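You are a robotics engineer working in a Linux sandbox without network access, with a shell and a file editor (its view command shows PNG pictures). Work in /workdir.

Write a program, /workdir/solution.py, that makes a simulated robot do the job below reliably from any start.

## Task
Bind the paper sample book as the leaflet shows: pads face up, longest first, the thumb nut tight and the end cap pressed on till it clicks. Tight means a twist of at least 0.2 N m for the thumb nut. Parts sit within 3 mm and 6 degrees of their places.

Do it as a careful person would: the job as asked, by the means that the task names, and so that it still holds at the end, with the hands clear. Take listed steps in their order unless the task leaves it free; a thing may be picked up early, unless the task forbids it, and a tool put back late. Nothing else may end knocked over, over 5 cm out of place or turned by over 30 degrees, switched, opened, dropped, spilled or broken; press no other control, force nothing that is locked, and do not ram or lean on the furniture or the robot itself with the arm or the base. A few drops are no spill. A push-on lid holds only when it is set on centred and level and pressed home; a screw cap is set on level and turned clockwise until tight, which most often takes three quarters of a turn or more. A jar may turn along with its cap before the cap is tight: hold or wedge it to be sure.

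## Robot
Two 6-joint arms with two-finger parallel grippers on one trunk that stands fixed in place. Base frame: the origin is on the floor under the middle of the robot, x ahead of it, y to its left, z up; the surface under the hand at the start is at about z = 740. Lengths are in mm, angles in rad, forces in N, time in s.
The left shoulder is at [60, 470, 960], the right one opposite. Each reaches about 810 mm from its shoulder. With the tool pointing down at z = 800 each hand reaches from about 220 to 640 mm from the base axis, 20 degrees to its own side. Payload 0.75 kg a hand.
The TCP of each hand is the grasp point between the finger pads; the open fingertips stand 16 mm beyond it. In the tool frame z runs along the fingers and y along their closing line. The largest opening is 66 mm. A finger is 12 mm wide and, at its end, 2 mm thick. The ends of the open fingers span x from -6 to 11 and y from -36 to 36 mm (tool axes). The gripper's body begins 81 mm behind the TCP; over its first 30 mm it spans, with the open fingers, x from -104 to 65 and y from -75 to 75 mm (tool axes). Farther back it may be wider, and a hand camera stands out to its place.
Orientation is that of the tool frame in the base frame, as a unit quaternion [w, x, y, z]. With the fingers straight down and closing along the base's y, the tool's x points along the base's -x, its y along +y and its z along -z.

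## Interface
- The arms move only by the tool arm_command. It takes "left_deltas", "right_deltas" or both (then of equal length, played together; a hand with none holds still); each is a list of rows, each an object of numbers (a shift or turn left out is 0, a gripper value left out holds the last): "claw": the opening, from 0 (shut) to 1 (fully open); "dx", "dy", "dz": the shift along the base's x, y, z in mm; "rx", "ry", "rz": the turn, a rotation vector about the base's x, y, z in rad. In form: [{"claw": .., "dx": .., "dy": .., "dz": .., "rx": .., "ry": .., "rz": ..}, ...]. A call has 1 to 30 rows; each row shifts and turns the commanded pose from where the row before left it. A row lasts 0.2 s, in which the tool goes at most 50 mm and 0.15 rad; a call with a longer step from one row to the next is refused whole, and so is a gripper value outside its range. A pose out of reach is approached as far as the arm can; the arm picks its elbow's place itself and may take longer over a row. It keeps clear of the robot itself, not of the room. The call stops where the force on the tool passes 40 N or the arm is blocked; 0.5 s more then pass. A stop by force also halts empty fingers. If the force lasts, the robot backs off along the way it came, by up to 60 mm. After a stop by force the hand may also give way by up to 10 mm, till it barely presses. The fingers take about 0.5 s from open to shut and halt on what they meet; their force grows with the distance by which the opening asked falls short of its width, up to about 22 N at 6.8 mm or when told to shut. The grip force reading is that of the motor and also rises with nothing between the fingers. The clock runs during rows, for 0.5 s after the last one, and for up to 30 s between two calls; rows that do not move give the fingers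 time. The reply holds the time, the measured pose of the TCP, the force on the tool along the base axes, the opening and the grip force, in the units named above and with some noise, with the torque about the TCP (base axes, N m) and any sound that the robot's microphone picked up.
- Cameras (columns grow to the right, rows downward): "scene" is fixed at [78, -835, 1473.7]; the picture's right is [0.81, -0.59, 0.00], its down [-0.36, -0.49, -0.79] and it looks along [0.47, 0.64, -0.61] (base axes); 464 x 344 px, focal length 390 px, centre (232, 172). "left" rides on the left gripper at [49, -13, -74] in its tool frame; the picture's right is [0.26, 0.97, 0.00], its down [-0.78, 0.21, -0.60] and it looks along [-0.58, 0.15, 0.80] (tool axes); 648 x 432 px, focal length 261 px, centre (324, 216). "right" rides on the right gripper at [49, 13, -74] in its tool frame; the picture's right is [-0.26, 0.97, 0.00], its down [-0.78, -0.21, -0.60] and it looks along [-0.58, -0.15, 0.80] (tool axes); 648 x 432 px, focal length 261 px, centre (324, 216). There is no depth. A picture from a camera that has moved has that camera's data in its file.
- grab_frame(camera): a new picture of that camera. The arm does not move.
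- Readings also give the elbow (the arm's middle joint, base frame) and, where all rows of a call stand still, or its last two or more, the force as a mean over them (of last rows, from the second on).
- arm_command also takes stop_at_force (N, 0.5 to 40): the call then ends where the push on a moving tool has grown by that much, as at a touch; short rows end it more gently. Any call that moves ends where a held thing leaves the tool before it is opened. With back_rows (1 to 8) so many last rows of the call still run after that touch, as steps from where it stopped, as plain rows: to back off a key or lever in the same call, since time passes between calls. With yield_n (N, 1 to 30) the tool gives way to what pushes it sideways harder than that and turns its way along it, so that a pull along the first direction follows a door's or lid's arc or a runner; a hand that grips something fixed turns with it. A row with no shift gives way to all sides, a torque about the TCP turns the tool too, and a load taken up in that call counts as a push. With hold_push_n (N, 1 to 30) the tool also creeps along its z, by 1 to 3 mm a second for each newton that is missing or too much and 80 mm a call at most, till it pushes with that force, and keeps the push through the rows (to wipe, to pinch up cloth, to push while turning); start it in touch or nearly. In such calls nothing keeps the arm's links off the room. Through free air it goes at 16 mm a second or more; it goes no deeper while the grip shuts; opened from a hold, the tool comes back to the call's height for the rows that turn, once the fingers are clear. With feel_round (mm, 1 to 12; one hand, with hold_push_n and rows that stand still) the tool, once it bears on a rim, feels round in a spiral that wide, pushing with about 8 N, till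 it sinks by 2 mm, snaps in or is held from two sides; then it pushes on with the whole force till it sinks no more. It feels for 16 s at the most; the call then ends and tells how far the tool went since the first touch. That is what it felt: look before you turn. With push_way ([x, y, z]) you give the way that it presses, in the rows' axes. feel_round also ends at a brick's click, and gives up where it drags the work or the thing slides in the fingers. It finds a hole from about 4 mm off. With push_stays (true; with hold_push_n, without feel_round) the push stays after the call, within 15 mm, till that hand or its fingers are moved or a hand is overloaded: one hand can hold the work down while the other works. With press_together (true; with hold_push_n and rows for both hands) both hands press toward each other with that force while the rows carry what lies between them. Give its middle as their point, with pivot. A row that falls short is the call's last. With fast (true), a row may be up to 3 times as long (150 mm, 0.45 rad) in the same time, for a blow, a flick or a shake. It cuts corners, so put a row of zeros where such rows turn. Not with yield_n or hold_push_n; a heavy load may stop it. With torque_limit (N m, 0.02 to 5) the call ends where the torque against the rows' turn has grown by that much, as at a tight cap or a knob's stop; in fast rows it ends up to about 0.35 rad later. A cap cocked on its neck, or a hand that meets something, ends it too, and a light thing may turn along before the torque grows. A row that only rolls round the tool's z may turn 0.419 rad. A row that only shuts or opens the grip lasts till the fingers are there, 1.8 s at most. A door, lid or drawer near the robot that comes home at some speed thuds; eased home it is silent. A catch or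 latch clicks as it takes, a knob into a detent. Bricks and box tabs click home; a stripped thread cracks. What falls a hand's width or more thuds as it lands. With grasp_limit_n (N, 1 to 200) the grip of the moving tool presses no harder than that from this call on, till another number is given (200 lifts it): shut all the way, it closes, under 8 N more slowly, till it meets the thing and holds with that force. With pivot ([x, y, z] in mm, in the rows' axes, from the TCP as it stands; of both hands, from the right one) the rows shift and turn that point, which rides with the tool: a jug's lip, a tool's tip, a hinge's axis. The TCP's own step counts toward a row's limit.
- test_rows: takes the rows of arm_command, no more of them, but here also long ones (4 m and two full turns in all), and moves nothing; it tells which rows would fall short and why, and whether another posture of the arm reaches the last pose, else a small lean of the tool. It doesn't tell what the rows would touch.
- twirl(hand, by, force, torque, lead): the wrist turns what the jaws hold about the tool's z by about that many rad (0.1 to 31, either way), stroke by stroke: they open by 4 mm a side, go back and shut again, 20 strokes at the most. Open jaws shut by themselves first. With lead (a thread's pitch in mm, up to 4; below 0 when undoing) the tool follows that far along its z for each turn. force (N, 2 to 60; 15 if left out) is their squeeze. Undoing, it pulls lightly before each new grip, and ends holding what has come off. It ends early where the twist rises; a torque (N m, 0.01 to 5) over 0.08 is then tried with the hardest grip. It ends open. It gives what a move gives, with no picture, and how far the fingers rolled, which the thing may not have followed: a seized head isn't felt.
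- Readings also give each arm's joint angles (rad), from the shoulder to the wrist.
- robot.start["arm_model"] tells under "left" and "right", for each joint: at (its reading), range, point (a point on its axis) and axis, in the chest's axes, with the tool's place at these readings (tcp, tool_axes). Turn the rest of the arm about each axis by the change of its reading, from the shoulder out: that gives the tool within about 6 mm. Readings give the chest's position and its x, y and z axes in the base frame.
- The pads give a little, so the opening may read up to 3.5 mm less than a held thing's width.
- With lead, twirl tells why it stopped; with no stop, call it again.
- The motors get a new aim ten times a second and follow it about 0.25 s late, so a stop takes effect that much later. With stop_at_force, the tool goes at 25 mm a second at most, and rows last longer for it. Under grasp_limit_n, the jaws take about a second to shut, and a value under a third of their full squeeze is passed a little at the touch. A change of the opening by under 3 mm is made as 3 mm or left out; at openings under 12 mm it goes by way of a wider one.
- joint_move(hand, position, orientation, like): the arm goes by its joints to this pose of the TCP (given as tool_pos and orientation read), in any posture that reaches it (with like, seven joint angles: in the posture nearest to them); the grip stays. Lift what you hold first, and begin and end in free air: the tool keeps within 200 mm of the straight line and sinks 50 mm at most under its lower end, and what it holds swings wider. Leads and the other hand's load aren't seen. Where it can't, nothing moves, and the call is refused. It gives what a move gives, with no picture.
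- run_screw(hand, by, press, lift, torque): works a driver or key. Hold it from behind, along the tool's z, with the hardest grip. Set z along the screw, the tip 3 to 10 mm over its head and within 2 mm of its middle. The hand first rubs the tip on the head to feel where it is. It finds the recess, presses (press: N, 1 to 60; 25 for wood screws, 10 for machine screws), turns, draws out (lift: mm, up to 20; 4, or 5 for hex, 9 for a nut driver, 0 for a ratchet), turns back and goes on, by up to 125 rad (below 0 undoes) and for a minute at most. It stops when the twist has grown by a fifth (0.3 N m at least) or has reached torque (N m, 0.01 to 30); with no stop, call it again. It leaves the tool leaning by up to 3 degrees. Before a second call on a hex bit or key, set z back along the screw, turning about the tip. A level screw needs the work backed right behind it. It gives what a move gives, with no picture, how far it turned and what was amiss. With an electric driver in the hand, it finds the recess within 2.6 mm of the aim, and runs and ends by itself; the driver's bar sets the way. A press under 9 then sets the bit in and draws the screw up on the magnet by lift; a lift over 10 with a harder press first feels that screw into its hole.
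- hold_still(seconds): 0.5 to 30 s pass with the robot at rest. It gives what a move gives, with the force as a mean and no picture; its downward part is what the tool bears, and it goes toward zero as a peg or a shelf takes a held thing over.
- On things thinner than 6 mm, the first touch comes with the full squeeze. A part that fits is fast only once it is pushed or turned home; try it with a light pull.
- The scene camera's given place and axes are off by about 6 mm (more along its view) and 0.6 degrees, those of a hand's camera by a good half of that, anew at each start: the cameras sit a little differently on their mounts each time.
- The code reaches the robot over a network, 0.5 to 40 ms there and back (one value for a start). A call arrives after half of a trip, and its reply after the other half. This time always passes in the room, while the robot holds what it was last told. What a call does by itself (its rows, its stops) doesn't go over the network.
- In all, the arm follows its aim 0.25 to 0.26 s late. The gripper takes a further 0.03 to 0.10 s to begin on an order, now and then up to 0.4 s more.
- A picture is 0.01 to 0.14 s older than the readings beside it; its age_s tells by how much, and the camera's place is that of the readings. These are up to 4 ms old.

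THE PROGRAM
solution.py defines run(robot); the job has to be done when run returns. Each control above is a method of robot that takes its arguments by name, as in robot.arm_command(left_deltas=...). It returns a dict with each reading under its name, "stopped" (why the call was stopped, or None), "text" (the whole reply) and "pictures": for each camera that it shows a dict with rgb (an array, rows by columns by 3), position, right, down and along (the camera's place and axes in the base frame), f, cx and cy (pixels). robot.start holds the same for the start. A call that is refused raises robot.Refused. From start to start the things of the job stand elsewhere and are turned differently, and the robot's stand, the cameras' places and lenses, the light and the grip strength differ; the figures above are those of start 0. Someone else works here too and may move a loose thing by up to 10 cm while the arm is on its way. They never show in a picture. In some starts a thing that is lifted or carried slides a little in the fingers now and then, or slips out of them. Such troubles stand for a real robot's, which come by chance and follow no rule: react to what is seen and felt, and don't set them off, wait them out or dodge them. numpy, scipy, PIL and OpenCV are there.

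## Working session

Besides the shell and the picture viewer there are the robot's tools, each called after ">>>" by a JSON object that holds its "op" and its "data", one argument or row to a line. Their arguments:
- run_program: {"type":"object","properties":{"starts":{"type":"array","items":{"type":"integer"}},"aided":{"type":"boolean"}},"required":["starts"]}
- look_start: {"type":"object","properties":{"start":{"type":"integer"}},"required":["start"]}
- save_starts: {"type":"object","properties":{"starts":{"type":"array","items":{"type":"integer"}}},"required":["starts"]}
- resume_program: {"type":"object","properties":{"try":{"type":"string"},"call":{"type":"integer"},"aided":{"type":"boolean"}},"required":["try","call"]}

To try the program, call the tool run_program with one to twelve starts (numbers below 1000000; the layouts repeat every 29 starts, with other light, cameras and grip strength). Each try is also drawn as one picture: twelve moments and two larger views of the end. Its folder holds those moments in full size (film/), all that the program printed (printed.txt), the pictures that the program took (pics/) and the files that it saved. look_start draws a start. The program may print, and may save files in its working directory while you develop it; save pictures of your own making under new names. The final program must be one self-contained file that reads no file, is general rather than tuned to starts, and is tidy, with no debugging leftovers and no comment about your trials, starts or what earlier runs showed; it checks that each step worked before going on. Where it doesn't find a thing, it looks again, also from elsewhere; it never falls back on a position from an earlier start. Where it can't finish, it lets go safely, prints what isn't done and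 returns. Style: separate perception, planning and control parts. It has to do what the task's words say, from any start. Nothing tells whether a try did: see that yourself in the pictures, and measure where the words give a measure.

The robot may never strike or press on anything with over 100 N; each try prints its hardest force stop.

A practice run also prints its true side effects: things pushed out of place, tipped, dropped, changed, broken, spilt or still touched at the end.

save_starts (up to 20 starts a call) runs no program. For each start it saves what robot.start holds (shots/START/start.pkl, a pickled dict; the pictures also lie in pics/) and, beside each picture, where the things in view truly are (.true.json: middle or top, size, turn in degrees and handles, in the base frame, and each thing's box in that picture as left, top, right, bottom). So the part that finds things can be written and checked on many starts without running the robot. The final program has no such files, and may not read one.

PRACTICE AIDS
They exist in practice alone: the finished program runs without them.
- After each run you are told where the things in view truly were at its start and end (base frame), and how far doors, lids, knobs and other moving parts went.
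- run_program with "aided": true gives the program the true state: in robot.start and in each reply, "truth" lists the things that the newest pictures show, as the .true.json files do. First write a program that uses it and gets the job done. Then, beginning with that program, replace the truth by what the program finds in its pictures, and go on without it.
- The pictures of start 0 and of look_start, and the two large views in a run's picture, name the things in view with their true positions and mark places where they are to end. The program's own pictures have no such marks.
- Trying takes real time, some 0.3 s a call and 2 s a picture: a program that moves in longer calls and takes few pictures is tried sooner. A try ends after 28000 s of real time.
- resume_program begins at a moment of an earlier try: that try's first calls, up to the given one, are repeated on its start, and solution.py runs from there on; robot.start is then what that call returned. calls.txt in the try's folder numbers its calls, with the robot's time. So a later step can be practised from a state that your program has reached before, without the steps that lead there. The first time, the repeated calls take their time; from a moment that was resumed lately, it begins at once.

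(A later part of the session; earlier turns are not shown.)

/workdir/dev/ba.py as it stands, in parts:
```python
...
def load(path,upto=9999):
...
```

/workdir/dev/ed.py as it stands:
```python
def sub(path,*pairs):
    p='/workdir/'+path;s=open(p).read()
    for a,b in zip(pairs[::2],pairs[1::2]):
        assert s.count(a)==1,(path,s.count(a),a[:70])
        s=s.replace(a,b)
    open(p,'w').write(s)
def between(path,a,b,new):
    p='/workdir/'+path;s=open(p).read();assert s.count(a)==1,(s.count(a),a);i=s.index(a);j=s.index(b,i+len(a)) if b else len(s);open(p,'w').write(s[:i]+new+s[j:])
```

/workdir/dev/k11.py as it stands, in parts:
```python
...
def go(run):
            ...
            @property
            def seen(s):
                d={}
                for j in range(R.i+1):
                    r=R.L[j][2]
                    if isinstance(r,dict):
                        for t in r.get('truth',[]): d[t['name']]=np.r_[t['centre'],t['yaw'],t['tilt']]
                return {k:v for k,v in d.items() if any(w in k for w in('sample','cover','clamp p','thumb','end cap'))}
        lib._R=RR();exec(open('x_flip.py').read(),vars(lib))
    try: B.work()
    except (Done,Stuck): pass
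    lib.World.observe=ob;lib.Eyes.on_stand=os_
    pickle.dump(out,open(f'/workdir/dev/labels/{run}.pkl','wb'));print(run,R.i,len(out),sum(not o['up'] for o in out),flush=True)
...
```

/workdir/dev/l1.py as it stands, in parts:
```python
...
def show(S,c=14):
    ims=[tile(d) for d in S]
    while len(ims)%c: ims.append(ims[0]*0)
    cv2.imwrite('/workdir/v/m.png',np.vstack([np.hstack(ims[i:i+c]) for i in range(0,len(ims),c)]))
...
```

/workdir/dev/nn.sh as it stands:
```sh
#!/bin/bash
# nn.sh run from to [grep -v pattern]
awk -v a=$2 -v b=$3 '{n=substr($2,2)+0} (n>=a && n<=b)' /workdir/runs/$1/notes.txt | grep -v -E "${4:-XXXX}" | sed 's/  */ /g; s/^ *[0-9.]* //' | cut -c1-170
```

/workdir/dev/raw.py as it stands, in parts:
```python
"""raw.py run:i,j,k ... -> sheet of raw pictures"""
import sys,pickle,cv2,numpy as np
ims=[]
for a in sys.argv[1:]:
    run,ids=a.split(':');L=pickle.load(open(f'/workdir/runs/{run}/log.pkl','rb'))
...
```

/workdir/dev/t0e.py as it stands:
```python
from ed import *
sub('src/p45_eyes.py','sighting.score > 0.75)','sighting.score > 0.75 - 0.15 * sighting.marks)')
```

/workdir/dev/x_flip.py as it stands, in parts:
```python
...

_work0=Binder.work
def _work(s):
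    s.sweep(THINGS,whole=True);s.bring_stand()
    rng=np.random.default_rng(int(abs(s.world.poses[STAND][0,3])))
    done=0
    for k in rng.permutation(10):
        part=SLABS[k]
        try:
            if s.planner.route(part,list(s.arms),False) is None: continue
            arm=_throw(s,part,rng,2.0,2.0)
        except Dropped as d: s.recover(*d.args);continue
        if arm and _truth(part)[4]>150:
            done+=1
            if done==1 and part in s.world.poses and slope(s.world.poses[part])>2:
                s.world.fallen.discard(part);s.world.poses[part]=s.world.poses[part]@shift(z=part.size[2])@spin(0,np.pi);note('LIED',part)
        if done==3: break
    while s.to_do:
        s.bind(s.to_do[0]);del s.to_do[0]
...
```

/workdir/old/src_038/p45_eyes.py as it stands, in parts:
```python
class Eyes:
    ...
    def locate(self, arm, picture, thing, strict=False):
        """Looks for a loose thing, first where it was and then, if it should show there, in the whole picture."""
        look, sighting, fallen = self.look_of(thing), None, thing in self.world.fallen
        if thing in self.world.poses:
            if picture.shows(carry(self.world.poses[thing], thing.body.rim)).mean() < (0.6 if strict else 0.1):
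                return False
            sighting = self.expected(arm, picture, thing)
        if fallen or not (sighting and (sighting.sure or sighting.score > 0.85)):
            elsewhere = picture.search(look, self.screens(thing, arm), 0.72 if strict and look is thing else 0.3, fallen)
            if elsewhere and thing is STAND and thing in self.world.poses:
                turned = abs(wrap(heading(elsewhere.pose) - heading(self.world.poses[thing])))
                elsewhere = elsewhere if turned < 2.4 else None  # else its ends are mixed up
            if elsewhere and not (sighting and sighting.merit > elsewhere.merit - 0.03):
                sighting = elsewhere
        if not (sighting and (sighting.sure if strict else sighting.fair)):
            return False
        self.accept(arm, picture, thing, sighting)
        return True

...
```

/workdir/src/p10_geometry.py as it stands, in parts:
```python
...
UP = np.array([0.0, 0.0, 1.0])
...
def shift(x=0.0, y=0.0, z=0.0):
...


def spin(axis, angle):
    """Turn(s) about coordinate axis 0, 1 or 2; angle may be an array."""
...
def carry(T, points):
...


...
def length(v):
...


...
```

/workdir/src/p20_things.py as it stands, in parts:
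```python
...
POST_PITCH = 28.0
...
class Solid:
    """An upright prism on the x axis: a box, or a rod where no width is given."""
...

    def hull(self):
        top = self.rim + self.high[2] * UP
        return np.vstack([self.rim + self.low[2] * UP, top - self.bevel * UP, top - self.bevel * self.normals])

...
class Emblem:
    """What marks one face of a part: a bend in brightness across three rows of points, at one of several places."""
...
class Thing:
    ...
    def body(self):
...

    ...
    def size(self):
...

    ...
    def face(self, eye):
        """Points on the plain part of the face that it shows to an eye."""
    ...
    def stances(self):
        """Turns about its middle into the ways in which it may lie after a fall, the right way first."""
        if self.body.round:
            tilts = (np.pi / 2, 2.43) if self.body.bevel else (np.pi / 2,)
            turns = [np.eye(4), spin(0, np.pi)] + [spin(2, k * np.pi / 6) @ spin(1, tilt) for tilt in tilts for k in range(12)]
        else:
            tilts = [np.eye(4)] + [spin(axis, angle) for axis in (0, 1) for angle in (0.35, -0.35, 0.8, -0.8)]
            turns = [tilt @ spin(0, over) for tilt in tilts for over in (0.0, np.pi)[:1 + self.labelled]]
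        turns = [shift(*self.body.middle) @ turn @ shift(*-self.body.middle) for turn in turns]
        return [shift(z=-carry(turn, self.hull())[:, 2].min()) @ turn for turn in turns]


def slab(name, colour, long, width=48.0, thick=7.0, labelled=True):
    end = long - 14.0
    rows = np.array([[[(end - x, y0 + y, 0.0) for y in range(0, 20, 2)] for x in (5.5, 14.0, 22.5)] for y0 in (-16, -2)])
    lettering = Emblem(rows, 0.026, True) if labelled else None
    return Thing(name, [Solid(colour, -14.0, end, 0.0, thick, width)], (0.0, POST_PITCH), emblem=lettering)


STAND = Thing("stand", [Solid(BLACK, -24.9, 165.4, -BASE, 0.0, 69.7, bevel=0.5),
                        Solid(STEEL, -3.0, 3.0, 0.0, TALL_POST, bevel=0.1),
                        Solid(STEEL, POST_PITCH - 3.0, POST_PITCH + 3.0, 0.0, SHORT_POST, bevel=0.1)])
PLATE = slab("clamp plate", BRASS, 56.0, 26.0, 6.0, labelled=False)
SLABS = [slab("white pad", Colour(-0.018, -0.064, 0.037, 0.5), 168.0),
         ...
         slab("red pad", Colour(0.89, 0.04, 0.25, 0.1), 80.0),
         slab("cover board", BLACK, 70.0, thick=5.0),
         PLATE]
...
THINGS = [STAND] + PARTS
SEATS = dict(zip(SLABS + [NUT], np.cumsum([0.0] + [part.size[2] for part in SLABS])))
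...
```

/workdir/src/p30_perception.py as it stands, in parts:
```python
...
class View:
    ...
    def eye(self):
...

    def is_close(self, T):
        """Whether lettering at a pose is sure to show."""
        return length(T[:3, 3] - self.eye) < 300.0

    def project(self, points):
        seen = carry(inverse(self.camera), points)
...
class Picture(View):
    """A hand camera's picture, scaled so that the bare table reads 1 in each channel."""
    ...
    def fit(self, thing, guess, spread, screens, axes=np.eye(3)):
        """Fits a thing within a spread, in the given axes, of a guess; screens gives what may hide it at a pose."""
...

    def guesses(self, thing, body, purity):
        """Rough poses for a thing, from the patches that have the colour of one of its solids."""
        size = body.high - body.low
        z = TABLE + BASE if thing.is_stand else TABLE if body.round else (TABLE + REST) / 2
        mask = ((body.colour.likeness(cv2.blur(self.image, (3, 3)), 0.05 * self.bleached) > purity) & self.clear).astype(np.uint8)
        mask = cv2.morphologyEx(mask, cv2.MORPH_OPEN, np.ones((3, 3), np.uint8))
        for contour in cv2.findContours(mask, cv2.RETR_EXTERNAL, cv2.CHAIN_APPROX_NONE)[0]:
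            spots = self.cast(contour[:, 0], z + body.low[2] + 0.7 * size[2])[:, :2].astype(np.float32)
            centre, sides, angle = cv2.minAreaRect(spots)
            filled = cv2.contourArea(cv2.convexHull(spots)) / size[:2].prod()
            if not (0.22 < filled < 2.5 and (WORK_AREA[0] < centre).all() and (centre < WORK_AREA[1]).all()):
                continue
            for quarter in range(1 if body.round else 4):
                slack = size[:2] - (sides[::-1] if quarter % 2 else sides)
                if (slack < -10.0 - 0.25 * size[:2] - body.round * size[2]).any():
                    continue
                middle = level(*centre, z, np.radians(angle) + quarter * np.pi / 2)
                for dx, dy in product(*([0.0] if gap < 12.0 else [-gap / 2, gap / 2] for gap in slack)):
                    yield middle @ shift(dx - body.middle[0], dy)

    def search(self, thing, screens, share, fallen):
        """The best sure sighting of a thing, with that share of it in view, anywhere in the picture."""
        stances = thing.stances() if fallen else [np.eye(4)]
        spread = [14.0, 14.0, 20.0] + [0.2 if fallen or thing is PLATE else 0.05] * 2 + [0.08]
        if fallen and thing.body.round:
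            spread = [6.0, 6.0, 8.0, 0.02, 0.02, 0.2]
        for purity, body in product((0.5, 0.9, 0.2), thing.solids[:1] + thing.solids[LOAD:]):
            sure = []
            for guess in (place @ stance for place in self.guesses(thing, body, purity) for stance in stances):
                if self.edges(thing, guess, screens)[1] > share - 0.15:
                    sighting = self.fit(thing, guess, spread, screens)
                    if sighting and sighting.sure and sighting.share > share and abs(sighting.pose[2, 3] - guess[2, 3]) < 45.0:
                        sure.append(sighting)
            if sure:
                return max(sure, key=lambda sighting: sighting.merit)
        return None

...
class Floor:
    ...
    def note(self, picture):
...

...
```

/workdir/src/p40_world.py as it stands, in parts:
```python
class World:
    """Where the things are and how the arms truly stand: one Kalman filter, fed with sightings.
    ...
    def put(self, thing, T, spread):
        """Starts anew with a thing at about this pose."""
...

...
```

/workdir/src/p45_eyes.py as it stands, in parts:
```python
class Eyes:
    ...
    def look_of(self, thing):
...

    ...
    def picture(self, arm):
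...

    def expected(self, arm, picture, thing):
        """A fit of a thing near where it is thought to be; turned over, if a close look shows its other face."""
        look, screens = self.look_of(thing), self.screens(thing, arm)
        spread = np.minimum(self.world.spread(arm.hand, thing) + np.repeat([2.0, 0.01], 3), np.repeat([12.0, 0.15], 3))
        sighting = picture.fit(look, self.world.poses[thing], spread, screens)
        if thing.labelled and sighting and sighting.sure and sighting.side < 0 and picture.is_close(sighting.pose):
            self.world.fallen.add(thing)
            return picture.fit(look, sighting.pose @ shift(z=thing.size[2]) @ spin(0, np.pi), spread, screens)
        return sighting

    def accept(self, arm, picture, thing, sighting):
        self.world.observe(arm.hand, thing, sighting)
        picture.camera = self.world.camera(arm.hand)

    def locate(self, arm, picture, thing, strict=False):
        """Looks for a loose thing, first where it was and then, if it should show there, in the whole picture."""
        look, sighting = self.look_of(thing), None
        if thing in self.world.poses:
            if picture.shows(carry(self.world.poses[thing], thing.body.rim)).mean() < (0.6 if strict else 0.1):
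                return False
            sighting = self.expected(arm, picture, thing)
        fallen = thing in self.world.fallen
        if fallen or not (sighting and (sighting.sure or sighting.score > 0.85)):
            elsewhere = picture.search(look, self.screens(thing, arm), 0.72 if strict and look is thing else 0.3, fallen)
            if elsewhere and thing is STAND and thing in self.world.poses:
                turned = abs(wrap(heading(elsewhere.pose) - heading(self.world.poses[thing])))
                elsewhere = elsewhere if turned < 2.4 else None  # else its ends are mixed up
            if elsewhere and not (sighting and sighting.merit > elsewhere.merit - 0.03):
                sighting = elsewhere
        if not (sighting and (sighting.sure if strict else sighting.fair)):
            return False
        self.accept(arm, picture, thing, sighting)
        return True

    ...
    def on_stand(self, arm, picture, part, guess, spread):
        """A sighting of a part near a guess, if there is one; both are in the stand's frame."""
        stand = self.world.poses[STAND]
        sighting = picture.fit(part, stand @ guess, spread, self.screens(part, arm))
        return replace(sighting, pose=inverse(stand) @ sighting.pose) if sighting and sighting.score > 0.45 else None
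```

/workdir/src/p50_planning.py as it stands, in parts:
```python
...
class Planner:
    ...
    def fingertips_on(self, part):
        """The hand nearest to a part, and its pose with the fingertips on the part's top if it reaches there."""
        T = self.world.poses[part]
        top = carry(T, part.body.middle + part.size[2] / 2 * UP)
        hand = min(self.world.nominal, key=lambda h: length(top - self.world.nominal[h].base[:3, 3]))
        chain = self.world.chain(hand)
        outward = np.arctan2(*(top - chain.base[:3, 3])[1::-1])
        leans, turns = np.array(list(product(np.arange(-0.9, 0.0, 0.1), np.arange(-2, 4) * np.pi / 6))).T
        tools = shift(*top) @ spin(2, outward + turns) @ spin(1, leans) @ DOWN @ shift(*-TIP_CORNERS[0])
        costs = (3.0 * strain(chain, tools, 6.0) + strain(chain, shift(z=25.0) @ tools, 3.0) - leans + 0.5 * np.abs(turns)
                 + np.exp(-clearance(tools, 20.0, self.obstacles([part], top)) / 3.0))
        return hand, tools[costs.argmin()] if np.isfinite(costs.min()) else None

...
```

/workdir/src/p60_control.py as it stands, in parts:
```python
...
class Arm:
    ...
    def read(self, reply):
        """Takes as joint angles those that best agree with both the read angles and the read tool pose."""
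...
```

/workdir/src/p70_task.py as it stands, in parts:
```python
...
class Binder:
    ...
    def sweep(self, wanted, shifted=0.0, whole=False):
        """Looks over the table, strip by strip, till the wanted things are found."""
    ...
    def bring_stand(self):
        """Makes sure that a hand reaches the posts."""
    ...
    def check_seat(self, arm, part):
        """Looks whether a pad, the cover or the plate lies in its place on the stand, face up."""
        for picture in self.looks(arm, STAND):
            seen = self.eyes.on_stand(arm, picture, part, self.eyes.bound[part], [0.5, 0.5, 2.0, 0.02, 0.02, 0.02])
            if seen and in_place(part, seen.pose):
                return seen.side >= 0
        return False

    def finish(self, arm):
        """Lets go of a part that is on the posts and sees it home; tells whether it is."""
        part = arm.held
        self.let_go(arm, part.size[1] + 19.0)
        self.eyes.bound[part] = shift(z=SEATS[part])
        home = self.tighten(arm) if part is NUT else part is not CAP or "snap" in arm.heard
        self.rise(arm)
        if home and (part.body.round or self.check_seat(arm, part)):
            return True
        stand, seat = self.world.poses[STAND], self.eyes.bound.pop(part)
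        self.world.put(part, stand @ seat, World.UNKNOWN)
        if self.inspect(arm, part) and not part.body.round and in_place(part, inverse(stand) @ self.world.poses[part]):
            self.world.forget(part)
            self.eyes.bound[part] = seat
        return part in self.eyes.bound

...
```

```bash
cd /workdir/dev; cat > e1.py <<'EOF'
from ed import *
between('src/p20_things.py','def slab(','STAND = Thing(','''def slab(name, colour, long, width=48.0, thick=7.0, contrast=0.07):
    """A part with two holes; one with a contrast has lettering across the far end of its upper face."""
    end = long - 14.0
    rows = np.array([[[(end - x0 - x, y0 + y, 0.0) for y in range(0, 20, 2)] for x in (0.0, 5.0, 10.0)]
                     for x0 in (3.5, 5.5) for y0 in (-16, -2)])
    lettering = Emblem(rows, contrast, True) if contrast else None
    return Thing(name, [Solid(colour, -14.0, end, 0.0, thick, width)], (0.0, POST_PITCH), emblem=lettering)


''')
sub('src/p20_things.py','6.0, labelled=False)','6.0, contrast=None)','70.0, thick=5.0)','70.0, thick=5.0, contrast=0.2)',
'''    def hull(self):
        return np.vstack([solid.hull()''','''    def turned_over(self, T):
        return T @ shift(z=self.size[2]) @ spin(0, np.pi)

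    def hull(self):
        return np.vstack([solid.hull()''')
sub('src/p30_perception.py','''    def is_close(self, T):
        """Whether lettering at a pose is sure to show."""
        return length(T[:3, 3] - self.eye) < 300.0

''','')
sub('src/p45_eyes.py','turned over, if a close look shows its other face','turned over, if it shows its other face',
'sighting.sure and sighting.side < 0 and picture.is_close(sighting.pose):','sighting.score > 0.75 and sighting.side < 0:',
'sighting.pose @ shift(z=thing.size[2]) @ spin(0, np.pi), spread','thing.turned_over(sighting.pose), spread')
sub('src/p70_task.py','''                return seen.side >= 0
''','''                if seen.side < 0:
                    self.eyes.bound[part] = part.turned_over(seen.pose)
                return seen.side >= 0
''','''        stand, seat = self.world.poses[STAND], self.eyes.bound.pop(part)
        self.world.put(part, stand @ seat, World.UNKNOWN)
''','''        stand = self.world.poses[STAND]
        self.world.put(part, stand @ self.eyes.bound.pop(part), World.UNKNOWN)
''','''            self.eyes.bound[part] = seat
''','''            self.eyes.bound[part] = shift(z=SEATS[part])
''')
s=open('x_flip.py').read()
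s=s.replace("note('LIED',part)","note('LIED',part);_blind.add(part)").replace("_work0=Binder.work","""_blind=set();_sc=Picture.side_check
def _sc2(p,thing,T,others):
    if T[2,3]>753.5 and T[2,2]>0.99 and any(o is STAND and length(P[:2,3]-T[:2,3])<4 for o,P in others) and thing in _blind and _B[0].arms['left'].held is not thing and _B[0].arms['right'].held is not thing: _blind.discard(thing)
    return 0 if thing in _blind else _sc(p,thing,T,others)
Picture.side_check=_sc2;_B=[]""").replace("    s.sweep(THINGS,whole=True);s.bring_stand()","    _B.append(s);s.sweep(THINGS,whole=True);s.bring_stand()")
open('x_flip2.py','w').write(s)
EOF
python3 e1.py; cd ..; ./mk.sh dev/x_flip2.py; python3 -c "import solution"; ./dev/nn.sh 039_start52 476 492 'turn \[' | cut -c1-210; ./dev/nn.sh 039_start53 396 470 'turn \[|observe|inspect' | cut -c1-150
```

```text
#477 < move R (297.5,-511.2,801.1 y-98.4 s11.5) [ 1.08 -0.62 1.81 -0.08 -0.27 -0.1 ] [0.60 0.40 4.80]
#478 < observe r cream sh0.98 sc1.00 sp0.04 mk1.00 (282.3,-479.9,747.0 y-59.4 s0.0)
#478 < inspect pic
#478 < observe r end sh1.00 sc1.00 sp0.00 mk0.99 (614.5,-119.7,740.0 y36.1 s0.0)
#478 < observe r stand sh0.68 sc0.90 sp0.04 mk0.93 (372.6,-207.6,753.9 y48.2 s0.0)
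#478 < pull pull[right (298.9,-502.5,757.0 y-98.4 s11.5) [6.89 4.07 0. ] None]
#478 > pull R cream pull[right (298.9,-502.5,757.0 y-98.4 s11.5) [6.89 4.07 0. ] None]
#481 < move R (298.9,-502.5,782.0 y-98.4 s11.5) [ 3.1 -1.08 2.68 -0.35 -0.75 0.18] [2.60 -2.10 7.30]
#482 < move R (298.9,-502.5,765.0 y-98.4 s11.5) [ 2.77 -0.99 1.43 -0.23 -0.73 0.12] [2.50 -0.70 7.50]
#483 ! arm_command stopped in row 5 (right hand): the force on the tool passed its limit at 40 N (the readings are from after the stop); the commanded pose is now the mea
#483 < move R (298.9,-502.5,754.0 y-98.4 s11.5) [ 3.31 -1.09 9.49 -0.08 -1.07 0.08] [-0.40 -1.00 7.50]
#483 > haul R (305.8,-498.4,745.0 y-98.4 s11.5)
#485 ! arm_command stopped in row 4 (right hand): the force on the tool passed its limit at 48 N (the readings are from after the stop); the commanded pose is now the mea
#485 T cream [ 304. -505. 743. -60. 180.] -> [ 308. -504. 743. -60. 180.]
#485 < move R (305.8,-498.4,745.0 y-98.4 s11.5) [ 0.87 -3.95 18.64 0.02 -1.38 -0.28] [3.10 -0.50 5.60]
#487 ! arm_command stopped in row 5 (right hand): the force on the tool passed its limit at 47 N (the readings are from after the stop); the commanded pose is now the mea
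#487 T cream [ 308. -504. 743. -60. 180.] -> [ 310. -503. 743. -60. 180.]
#487 < move R (304.9,-494.5,745.0 y-98.4 s11.5) [ 4.12 -7.24 18.48 -0.24 -1.75 -0.39] [-1.30 -1.30 9.10]
#489 < move R (309.1,-501.7,793.5 y-98.4 s11.6) [ 2.45 -1.43 3.65 -0.38 -0.53 -0.14] [-1.30 -0.70 -12.10]
#489 > inspect R cream
#396 T green [359. 161. 743. 42. 0.] -> [358. 179. 743. 43. 0.]
#397 < move R (305.6,66.9,799.3 y-149.0 s22.9) [-0.43 1.07 2.44 0.37 0.2 -0.08] [-2.90 -10.10 5.00]
#398 < approach route[right c0.5 x-0 lean-23 turn-0 w48 ]
#398 > pick R green x-0 lean-23 turn-0 w48
#399 < move R (315.9,73.1,770.8 y-149.0 s22.9) [-1.74 0.89 0.72 0.16 0.16 -0.08] [-6.70 -16.20 5.00]
#400 < move R (318.3,74.5,764.3 y-149.0 s22.9) [-0.45 0.29 -0.08 0.19 0.09 -0.01] [-7.00 -15.90 5.30]
#401 < move R (320.6,75.9,757.9 y-149.0 s22.9) [-0.04 -0.05 0.68 0.14 0.09 -0.11] [-7.30 -18.50 5.20]
#402 < set_opening R 0.00 0.00
#403 ! arm_command stopped in row 1 (right hand): the force on the tool passed its limit at 40 N (the readings are from after the stop); the commanded
#406 < move R (305.6,66.9,799.3 y-149.0 s22.9) [ 0.19 -1.45 -5.04 -0.43 0.28 -0.19] [7.40 19.10 -8.00]
#406 < pick False
#406 > approach R green route[right c6.6 x3 lean-11 turn-0 w48 ] True
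#409 < move R (329.1,81.3,810.1 y-150.0 s17.2) [ 1. 0.16 1.93 0.11 -0.01 0.13] [-5.20 -11.10 2.80]
#413 < move R (293.2,116.9,788.2 y-137.2 s45.8) [-0.35 1.73 1.25 0.15 0.12 0.22] [-3.00 -15.60 6.20]
#414 < approach route[right c18.9 x-7 lean46 turn180 w48 (282.7,-261.8,832.6 y120.0 s57.3)]
#414 > pick R green x-7 lean46 turn180 w48
#415 < move R (309.5,132.0,766.6 y-137.3 s45.8) [-0.73 -0.59 0.24 -0.03 0.02 0.12] [-4.10 -15.50 7.40]
#416 < move R (313.2,135.4,761.7 y-137.3 s45.8) [-0.32 -0.11 -0.5 0. 0.06 0.07] [-3.80 -17.00 7.00]
#417 < move R (316.9,138.9,756.8 y-137.3 s45.8) [-0.79 0.81 0.25 0.11 0.15 0.25] [-4.50 -15.30 7.60]
#418 T green [358. 179. 743. 43. 0.] -> [360. 179. 745. 42. 0.]
#418 < set_opening R 0.00 47.20
#419 T green [360. 179. 745. 42. 0.] -> [360. 177. 772. 42. 0.]
#419 < move R (318.9,139.6,792.9 y-137.8 s46.1) [-0.17 -1.75 -6.9 -0.74 0.3 -0.09] [6.00 20.00 -11.40]
#420 grip True [ 2.25 0.19 -0.5 0.01 0.51 0.69] tip [ 2.02 -0.19 2.14]
#420 < pick True
#420 > put_down R (282.7,-261.8,832.6 y120.0 s57.3)
#421 T green [360. 177. 772. 42. 0.] -> [ 361. 177. 1001. 42. 1.]
#422 T green [ 361. 177. 1001. 42. 1.] -> [ 270. -233. 984. 120. 122.]
#423 T green [ 270. -233. 984. 120. 122.] -> [ 279. -232. 840. 117. 121.]
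#424 T green [ 279. -232. 840. 117. 121.] -> [ 273. -233. 828. 120. 122.]
#424 < move R (289.2,-272.8,868.0 y120.8 s77.1) [ 1.28 0.32 -0.9 -0.18 -0.72 -0.12] [-4.20 -1.10 5.50]
#425 grip True [-0.04 0.09 0.03 -0. -0.03 0.18] tip [ 2.06 -0.29 2.11]
#426 T green [ 273. -233. 828. 120. 122.] -> [ 275. -233. 804. 119. 122.]
#426 < move R (289.3,-272.7,843.0 y121.3 s77.1) [ 2.91 0.06 0.22 -0.03 -0.87 -0.25] [-7.20 -0.60 7.50]
#427 T green [ 275. -233. 804. 119. 122.] -> [ 274. -233. 794. 120. 122.]
#427 < move R (289.3,-272.7,833.3 y121.3 s77.1) [ 2.12 -0.03 -0.66 -0.1 -0.44 0.08] [-8.10 -2.30 9.80]
#428 T green [ 274. -233. 794. 120. 122.] -> [ 291. -262. 743. 121. 180.]
#429 < move R (313.0,-310.8,843.0 y122.0 s76.8) [ 2.26 0.26 2.41 -0.01 -0.76 0.26] [-1.90 1.50 -8.40]
#432 > approach R green route[right c15.0 x-7 lean46 turn180 w48 (282.7,-261.8,832.6 y120.0 s57.3)] True
#438 < move R (331.2,-340.6,788.2 y-59.8 s45.8) [ 1.29 -0.18 0.12 0.03 -0.15 -0.07] [2.20 0.80 5.20]
#439 < approach route[right c13.1 x-7 lean46 turn180 w48 (282.7,-261.8,832.6 y120.0 s57.3)]
#439 > pick R green x-7 lean46 turn180 w48
#440 < move R (319.8,-321.7,766.6 y-59.8 s45.8) [ 1.42 -0.61 -0.07 -0.15 -0.4 -0.15] [3.60 -0.50 6.40]
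#441 < move R (317.3,-317.3,761.7 y-59.8 s45.8) [ 0.3 0.19 -1.35 0.16 0.02 -0.11] [3.10 -2.00 5.80]
#442 < move R (314.8,-313.0,756.8 y-59.8 s45.8) [ 0.6 -0.84 0.52 0.2 -0.03 -0.16] [4.50 -3.10 10.00]
#443 < set_opening R 0.00 47.20
#444 T green [ 291. -262. 744. 121. 180.] -> [ 292. -262. 781. 121. 179.]
#444 < move R (315.0,-313.3,792.5 y-59.8 s46.2) [ 0.69 -0.11 3.29 -0.25 -0.7 0.21] [9.60 1.00 -11.80]
#445 grip True [ 0.1 -0.18 -0.41 0.03 0.28 -0.3 ] tip [1.79 0.2 2.44]
#445 < pick True
#445 > put_down R (282.7,-261.8,832.6 y120.0 s57.3)
#446 T green [ 292. -262. 781. 121. 179.] -> [ 292. -263. 877. 121. 178.]
#447 REFUSED joint_move it found no way there; nothing moved
#448 T green [ 292. -263. 877. 121. 178.] -> [ 306. -235. 876. 74. 112.]
#449 T green [ 306. -235. 876. 74. 112.] -> [ 277. -232. 861. 117. 59.]
#450 T green [ 277. -232. 861. 117. 59.] -> [ 275. -233. 840. 118. 58.]
#451 T green [ 275. -233. 840. 118. 58.] -> [ 270. -233. 828. 121. 57.]
#451 < move R (289.0,-272.8,868.5 y119.0 s76.8) [-1.04 0.17 -0.61 -0.08 0.08 0.3 ] [-6.10 -0.40 5.20]
#452 grip True [ 0. 0.25 -0.05 -0.08 -0.2 0.09] tip [ 1.8 -0.05 2.48]
#453 T green [ 270. -233. 828. 121. 57.] -> [ 272. -233. 803. 121. 58.]
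#453 < move R (289.1,-272.6,843.5 y119.1 s76.6) [ 0.35 0.17 -0.31 -0.04 0.15 0.19] [-7.30 -1.40 8.30]
#454 T green [ 272. -233. 803. 121. 58.] -> [ 272. -234. 794. 121. 57.]
#454 < move R (289.1,-272.6,833.8 y119.1 s76.6) [-0.08 -0.51 -0.26 0.06 0.07 0.22] [-7.50 -0.40 9.40]
#455 T green [ 272. -234. 794. 121. 57.] -> [ 289. -263. 743. 121. 0.]
#456 < move R (311.9,-310.7,843.6 y119.2 s76.6) [ 0.38 -0.54 3.03 -0.01 -0.72 0.13] [-2.00 0.60 -9.80]
#459 > approach R green route[right c2.0 x3 lean-11 turn-0 w48 ] True
#464 < move R (312.2,-312.6,801.4 y-59.8 s11.5) [ 0.58 -0.17 1.46 -0.02 -0.11 0.1 ] [-9.20 -3.80 4.30]
#465 < approach route[right c-0.0 x3 lean-11 turn-0 w48 ]
#465 > pick R green x3 lean-11 turn-0 w48
#466 < move R (309.0,-307.3,771.1 y-59.7 s11.5) [-0.95 -0.33 1.32 0.14 0.01 -0.21] [2.60 -0.60 6.90]
#467 < move R (308.3,-306.1,764.2 y-59.7 s11.5) [-0.03 0.08 -0.13 -0.14 0.01 0.08] [-6.80 -4.40 7.20]
#468 < move R (307.6,-304.9,757.3 y-59.7 s11.5) [-0.49 -0.19 -0.21 -0.13 0.12 0.05] [3.00 0.30 8.00]
#469 < set_opening R 0.00 47.20
#470 T green [ 289. -263. 744. 121. 0.] -> [ 292. -261. 782. 121. 1.]
#470 < move R (307.4,-305.0,792.1 y-59.7 s11.4) [ 3.43 2.08 3.64 0.25 -1. 0.12] [4.30 1.00 -12.50]
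```

```bash
cd /workdir/dev; ./nn.sh 039_start53 362 414 'turn \[|< move' | cut -c1-150; python3 - <<'EOF'
import pickle
L=pickle.load(open('/workdir/runs/039_start53/log.pkl','rb'))
print([i for i in range(380,416) if L[i][0]=='grab_frame'])
EOF
python3 raw.py 039_start53:389,392,395,398,410,414
```

```text
#362 < observe r stand sh0.85 sc0.88 sp0.06 mk0.73 (526.4,-184.1,753.9 y68.0 s0.0)
#362 < on_stand blue [-0.34 -0.12 23.12 0.15 0.2 0.06] 1
#362 < check_seat True
#362 checkpoint green
#362 > bind green
#364 > approach L green route[left c10.9 x43 lean11 turn180 w48 (332.0,54.4,740.0 y60.0 s0.0)] True
#364 > inspect L green (364.1,104.2,755.5 y-114.0 s11.5)
#367 < observe l green sh0.86 sc0.99 sp0.01 mk1.00 (382.0,142.9,747.0 y-114.0 s0.0)
#367 < inspect pic
#372 < observe l green sh1.00 sc1.00 sp0.01 mk1.00 (382.4,142.7,747.0 y-114.1 s0.0)
#372 < approach route[left c14.1 x-7 lean46 turn180 w48 (358.2,97.3,832.6 y30.0 s57.3)]
#372 > pick L green x-7 lean46 turn180 w48
#376 < set_opening L 0.00 47.20
#377 T green [ 364. 102. 744. -114. 180.] -> [ 362. 102. 776. -114. 180.]
#378 grip True [ 0.12 -0.09 -0.04 0. 0. 0.02] tip [2.22 0.09 1.89]
#378 < pick True
#378 > put_down L (358.2,97.3,832.6 y30.0 s57.3)
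#379 T green [ 362. 102. 776. -114. 180.] -> [ 361. 102. 1003. -114. 179.]
#380 T green [ 361. 102. 1003. -114. 179.] -> [384. 118. 990. 29. 59.]
#381 T green [384. 118. 990. 29. 59.] -> [384. 115. 841. 30. 59.]
#382 T green [384. 115. 841. 30. 59.] -> [383. 117. 827. 32. 58.]
#383 grip True [ 0.18 -0.01 -0.02 -0.09 -0.1 0.04] tip [2.05 0.09 1.9 ]
#384 T green [383. 117. 826. 32. 58.] -> [383. 118. 802. 32. 58.]
#385 T green [383. 118. 802. 32. 58.] -> [384. 117. 795. 32. 58.]
#386 T green [384. 117. 795. 32. 58.] -> [363. 103. 743. 31. 0.]
#387 > inspect L green
#390 < observe l green sh0.93 sc0.98 sp0.01 mk1.00 (321.0,75.6,739.9 y31.1 s0.0)
#390 < inspect pic
#391 > approach R green route[right c2.5 x-0 lean-23 turn-0 w48 ] True
#391 > inspect R green (320.7,75.4,757.7 y-148.9 s22.9)
#394 < observe r green sh1.00 sc0.99 sp0.01 mk1.00 (321.0,76.2,740.0 y31.0 s0.0)
#394 < inspect pic
#394 < observe r end sh1.00 sc1.00 sp0.01 mk0.97 (380.3,-52.1,740.0 y18.5 s0.0)
#394 < observe r thumb sh0.87 sc0.83 sp0.05 mk1.00 (504.2,-89.2,740.0 y79.2 s0.0)
#395 T green [363. 103. 743. 31. 0.] -> [359. 161. 743. 42. 0.]
#396 T green [359. 161. 743. 42. 0.] -> [358. 179. 743. 43. 0.]
#398 < approach route[right c0.5 x-0 lean-23 turn-0 w48 ]
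#398 > pick R green x-0 lean-23 turn-0 w48
#402 < set_opening R 0.00 0.00
#403 ! arm_command stopped in row 1 (right hand): the force on the tool passed its limit at 40 N (the readings are from after the stop); the commanded
#406 < pick False
#406 > approach R green route[right c6.6 x3 lean-11 turn-0 w48 ] True
#406 > inspect R green (323.3,77.5,757.3 y-149.0 s11.5)
#410 < observe r green sh0.67 sc0.97 sp0.01 mk1.00 (322.2,144.0,748.0 y42.8 s0.0)
#410 < inspect pic
#410 < observe r end sh1.00 sc1.00 sp0.01 mk0.96 (380.2,-52.1,740.0 y19.0 s0.0)
#410 < observe r thumb sh1.00 sc0.75 sp0.04 mk1.00 (504.2,-89.2,740.0 y78.9 s0.0)
#414 < observe r green sh1.00 sc0.98 sp0.01 mk1.00 (322.1,143.7,747.0 y42.7 s0.0)
#414 < approach route[right c18.9 x-7 lean46 turn180 w48 (282.7,-261.8,832.6 y120.0 s57.3)]
#414 > pick R green x-7 lean46 turn180 w48
[383, 390, 394, 398, 410, 414]
```

View /workdir/v/m.png

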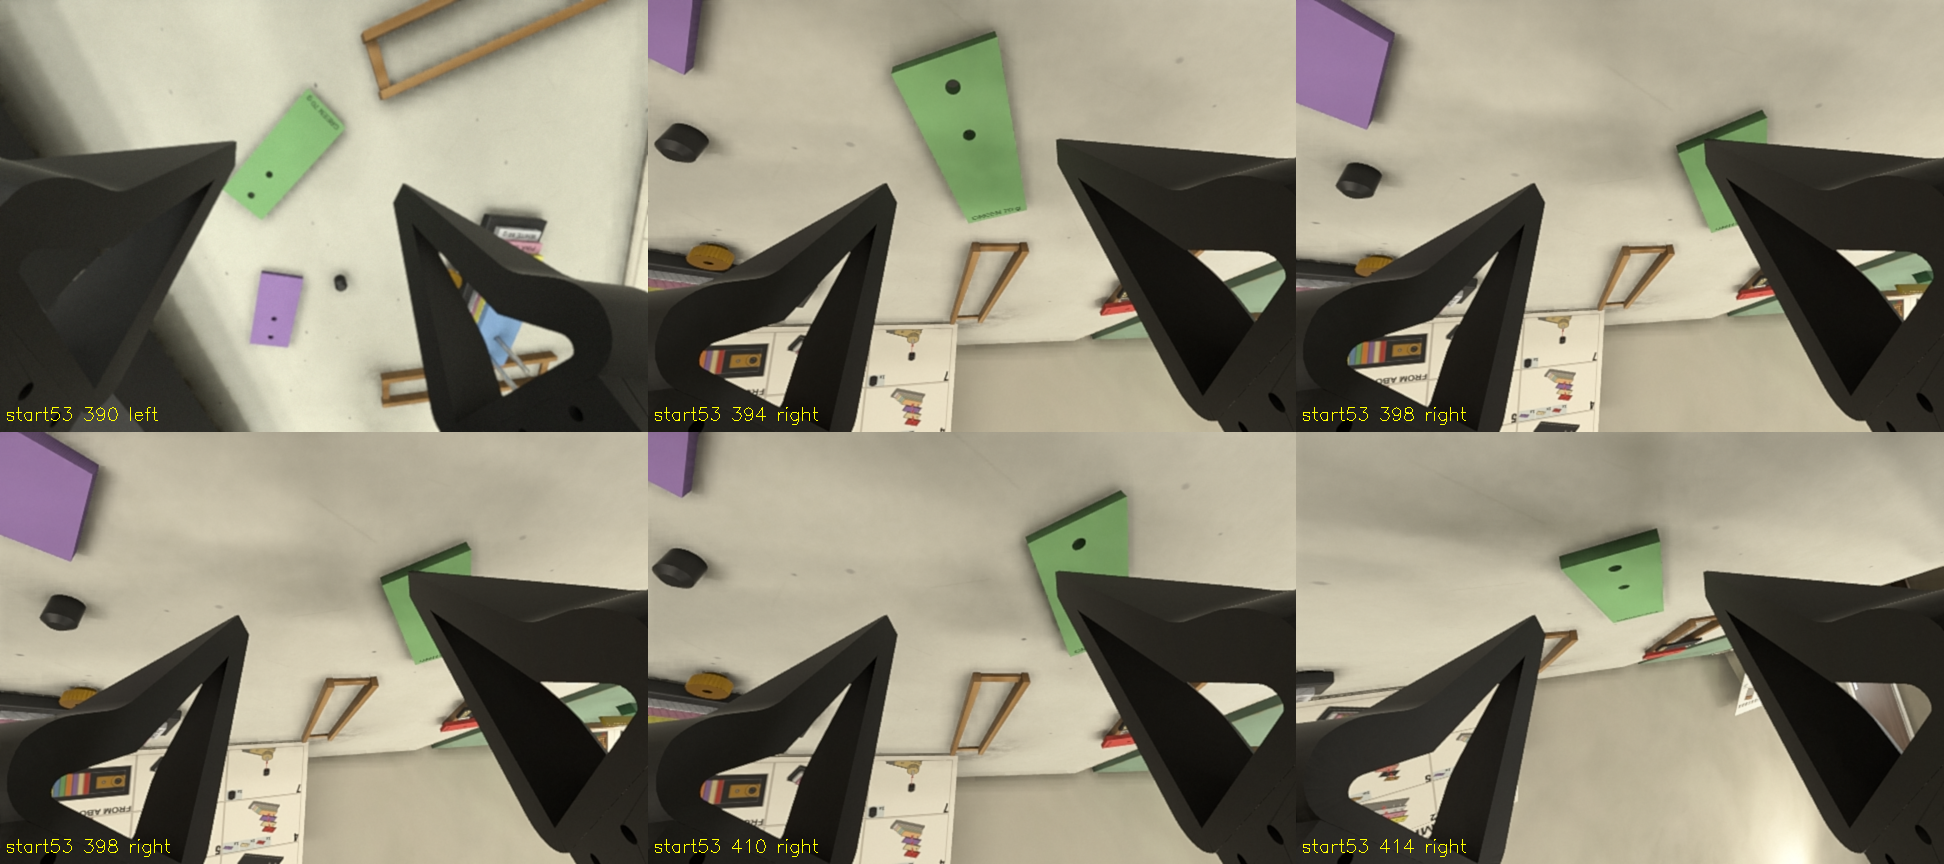

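```bash
cd /workdir/dev; cat > e1.py <<'EOF'
from ed import *
sub('src/p20_things.py','''            tilts = [np.eye(4)] + [spin(axis, angle) for axis in (0, 1) for angle in (0.35, -0.35, 0.8, -0.8)]
            turns = [tilt @ spin(0, over) for tilt in tilts for over in (0.0, np.pi)[:1 + self.labelled]]
''','''            turns = [np.eye(4)] + [spin(axis, angle) for axis in (0, 1) for angle in (0.35, -0.35, 0.8, -0.8)]
''')
sub('src/p30_perception.py','''    def guesses(self''','''    def facing(self, thing, sighting, screens):
        """The sighting, turned over if it is of a lettered part that shows its other face."""
        if sighting and thing.labelled and sighting.score > 0.55 and sighting.side < 0:
            return self.fit(thing, thing.turned_over(sighting.pose), [8.0] * 3 + [0.1] * 3, screens)
        return sighting

    def guesses(self''','''                    sighting = self.fit(thing, guess, spread, screens)
''','''                    sighting = self.facing(thing, self.fit(thing, guess, spread, screens), screens)
''')
between('src/p45_eyes.py','    def expected(','    def accept(','''    def expected(self, arm, picture, thing):
        """A fit of a thing near where it is thought to be."""
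        look, screens = self.look_of(thing), self.screens(thing, arm)
        spread = np.minimum(self.world.spread(arm.hand, thing) + np.repeat([2.0, 0.01], 3), np.repeat([12.0, 0.15], 3))
        return picture.facing(look, picture.fit(look, self.world.poses[thing], spread, screens), screens)

''')
sub('src/p45_eyes.py','''        look, sighting = self.look_of(thing), None
''','''        look, sighting, fallen = self.look_of(thing), None, thing in self.world.fallen
''','''        fallen = thing in self.world.fallen
        if fallen''','''        if fallen''')
sub('src/p50_planning.py','top = carry(T, part.body.middle + part.size[2] / 2 * UP)','top = carry(T, part.body.middle) + part.size[2] / 2 * UP')
EOF
python3 e1.py; grep -n "fallen" ../src/*.py
```

```text
../src/p30_perception.py:318:    def search(self, thing, screens, share, fallen):
../src/p30_perception.py:320:        stances = thing.stances() if fallen else [np.eye(4)]
../src/p30_perception.py:321:        spread = [14.0, 14.0, 20.0] + [0.2 if fallen or thing is PLATE else 0.05] * 2 + [0.08]
../src/p30_perception.py:322:        if fallen and thing.body.round:
../src/p40_world.py:21:        self.fallen = set()  # parts that may lie any way up
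../src/p40_world.py:114:        floor, unsure = self.floors[thing], thing is PLATE or thing in self.fallen
../src/p45_eyes.py:67:        look, sighting, fallen = self.look_of(thing), None, thing in self.world.fallen
../src/p45_eyes.py:72:        if fallen or not (sighting and (sighting.sure or sighting.score > 0.85)):
../src/p45_eyes.py:73:            elsewhere = picture.search(look, self.screens(thing, arm), 0.72 if strict and look is thing else 0.3, fallen)
../src/p70_task.py:81:                self.world.fallen.add(thing)
../src/p70_task.py:108:        """Looks for a part that has fallen from a pose."""
../src/p70_task.py:109:        self.world.fallen.add(part)
../src/p70_task.py:256:        if not steady or slope(spot) > 0.1 or part in self.world.fallen:
```

```bash
cd /workdir; ls; cat mk.sh; wc -l src/*.py; cat dev/x_flip2.py
```

```text
__pycache__
dev
mk.sh
old
pics
runs
shots
solution.py
src
start0
v
#!/bin/bash
cd /workdir; cat src/p*.py dev/trace.py $1 > solution.py; python3 -m py_compile solution.py; python3 -m pyflakes solution.py 2>/dev/null | head
   178 src/p10_geometry.py
   218 src/p20_things.py
   400 src/p30_perception.py
   118 src/p40_world.py
   130 src/p45_eyes.py
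   427 src/p50_planning.py
   175 src/p60_control.py
   536 src/p70_task.py
  2182 total

# ---- harness: tumble parts on purpose and gather pictures ----
def _truth(part):
    for n,c in _R.seen.items():
        if n.split()[0]==part.name.split()[0]: return c
def _throw(s,part,rng,turn,high):
    for _ in range(4):
        s.find(part)
        route=s.planner.route(part,list(s.arms),False)
        if route is None: return False
        arm=s.use(route.hand);route=s.approach(arm,part,route,False)
        if route is None: continue
        g=route.grasp
        cs=s.planner.pick_costs(arm.hand,part,s.world.poses[part],s.planner.obstacles([part]))
        G=s.planner.grasps[part]
        if turn>1.2:
            k=np.argmin(cs+np.array([8*abs(abs(x.tool[2,0])-0.6) for x in G]));g=G[k]
            s.travel(arm,backed(s.world.poses[part]@g.tool,HOVER))
        if s.pick(arm,part,g): break
    else: return False
    spots,costs=s.planner.spots(part,arm.tool());best=None
    for k in np.argsort(costs)[:400]:
        for sign in(1,-1):
            P=spots[k]@shift(*part.body.middle)@pose(rotation(sign*turn*arm.grip[1,:3]))@shift(*-part.body.middle)
            P=shift(z=TABLE+high-carry(P,part.hull())[:,2].min())@P
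            t=P@inverse(arm.grip);t=shift(z=max(0.,9.-clearance(t,66.,[])[0]))@t;c=strain(arm.chain,t)+costs[k]
            if np.isfinite(c) and clearance(t,66.,s.planner.obstacles([part]))[0]>8 and (best is None or c<best[0]): best=c,t
    if best is None: note('no throw');s.set_aside(arm);return False
    s.rise(arm);s.travel(arm,shift(z=40.)@best[1]);s.eyes.picture(arm);arm.move(best[1],free=False);last=arm.tool()@arm.grip
    s.let_go(arm);arm.move(backed(arm.tool(),HOVER),free=False)
    s.seek(arm,part,last);note('THROWN',part,turn,high,'truth',_truth(part),'seen',_pp(s,part))
    return arm
def _pp(s,part):
    T=s.world.poses.get(part)
    return None if T is None else np.r_[carry(T,part.body.middle),np.degrees(heading(T)),np.degrees(slope(T))]

_blind=set();_sc=Picture.side_check
def _sc2(p,thing,T,others):
    if T[2,3]>753.5 and T[2,2]>0.99 and any(o is STAND and length(P[:2,3]-T[:2,3])<4 for o,P in others) and thing in _blind and _B[0].arms['left'].held is not thing and _B[0].arms['right'].held is not thing: _blind.discard(thing)
    return 0 if thing in _blind else _sc(p,thing,T,others)
Picture.side_check=_sc2;_B=[]
def _work(s):
    _B.append(s);s.sweep(THINGS,whole=True);s.bring_stand()
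    rng=np.random.default_rng(int(abs(s.world.poses[STAND][0,3])))
    done=0
    for k in rng.permutation(10):
        part=SLABS[k]
        try:
            if s.planner.route(part,list(s.arms),False) is None: continue
            arm=_throw(s,part,rng,2.0,2.0)
        except Dropped as d: s.recover(*d.args);continue
        if arm and _truth(part)[4]>150:
            done+=1
            if done==1 and part in s.world.poses and slope(s.world.poses[part])>2:
                s.world.fallen.discard(part);s.world.poses[part]=s.world.poses[part]@shift(z=part.size[2])@spin(0,np.pi);note('LIED',part);_blind.add(part)
        if done==3: break
    while s.to_do:
        s.bind(s.to_do[0]);del s.to_do[0]
Binder.work=_work
```

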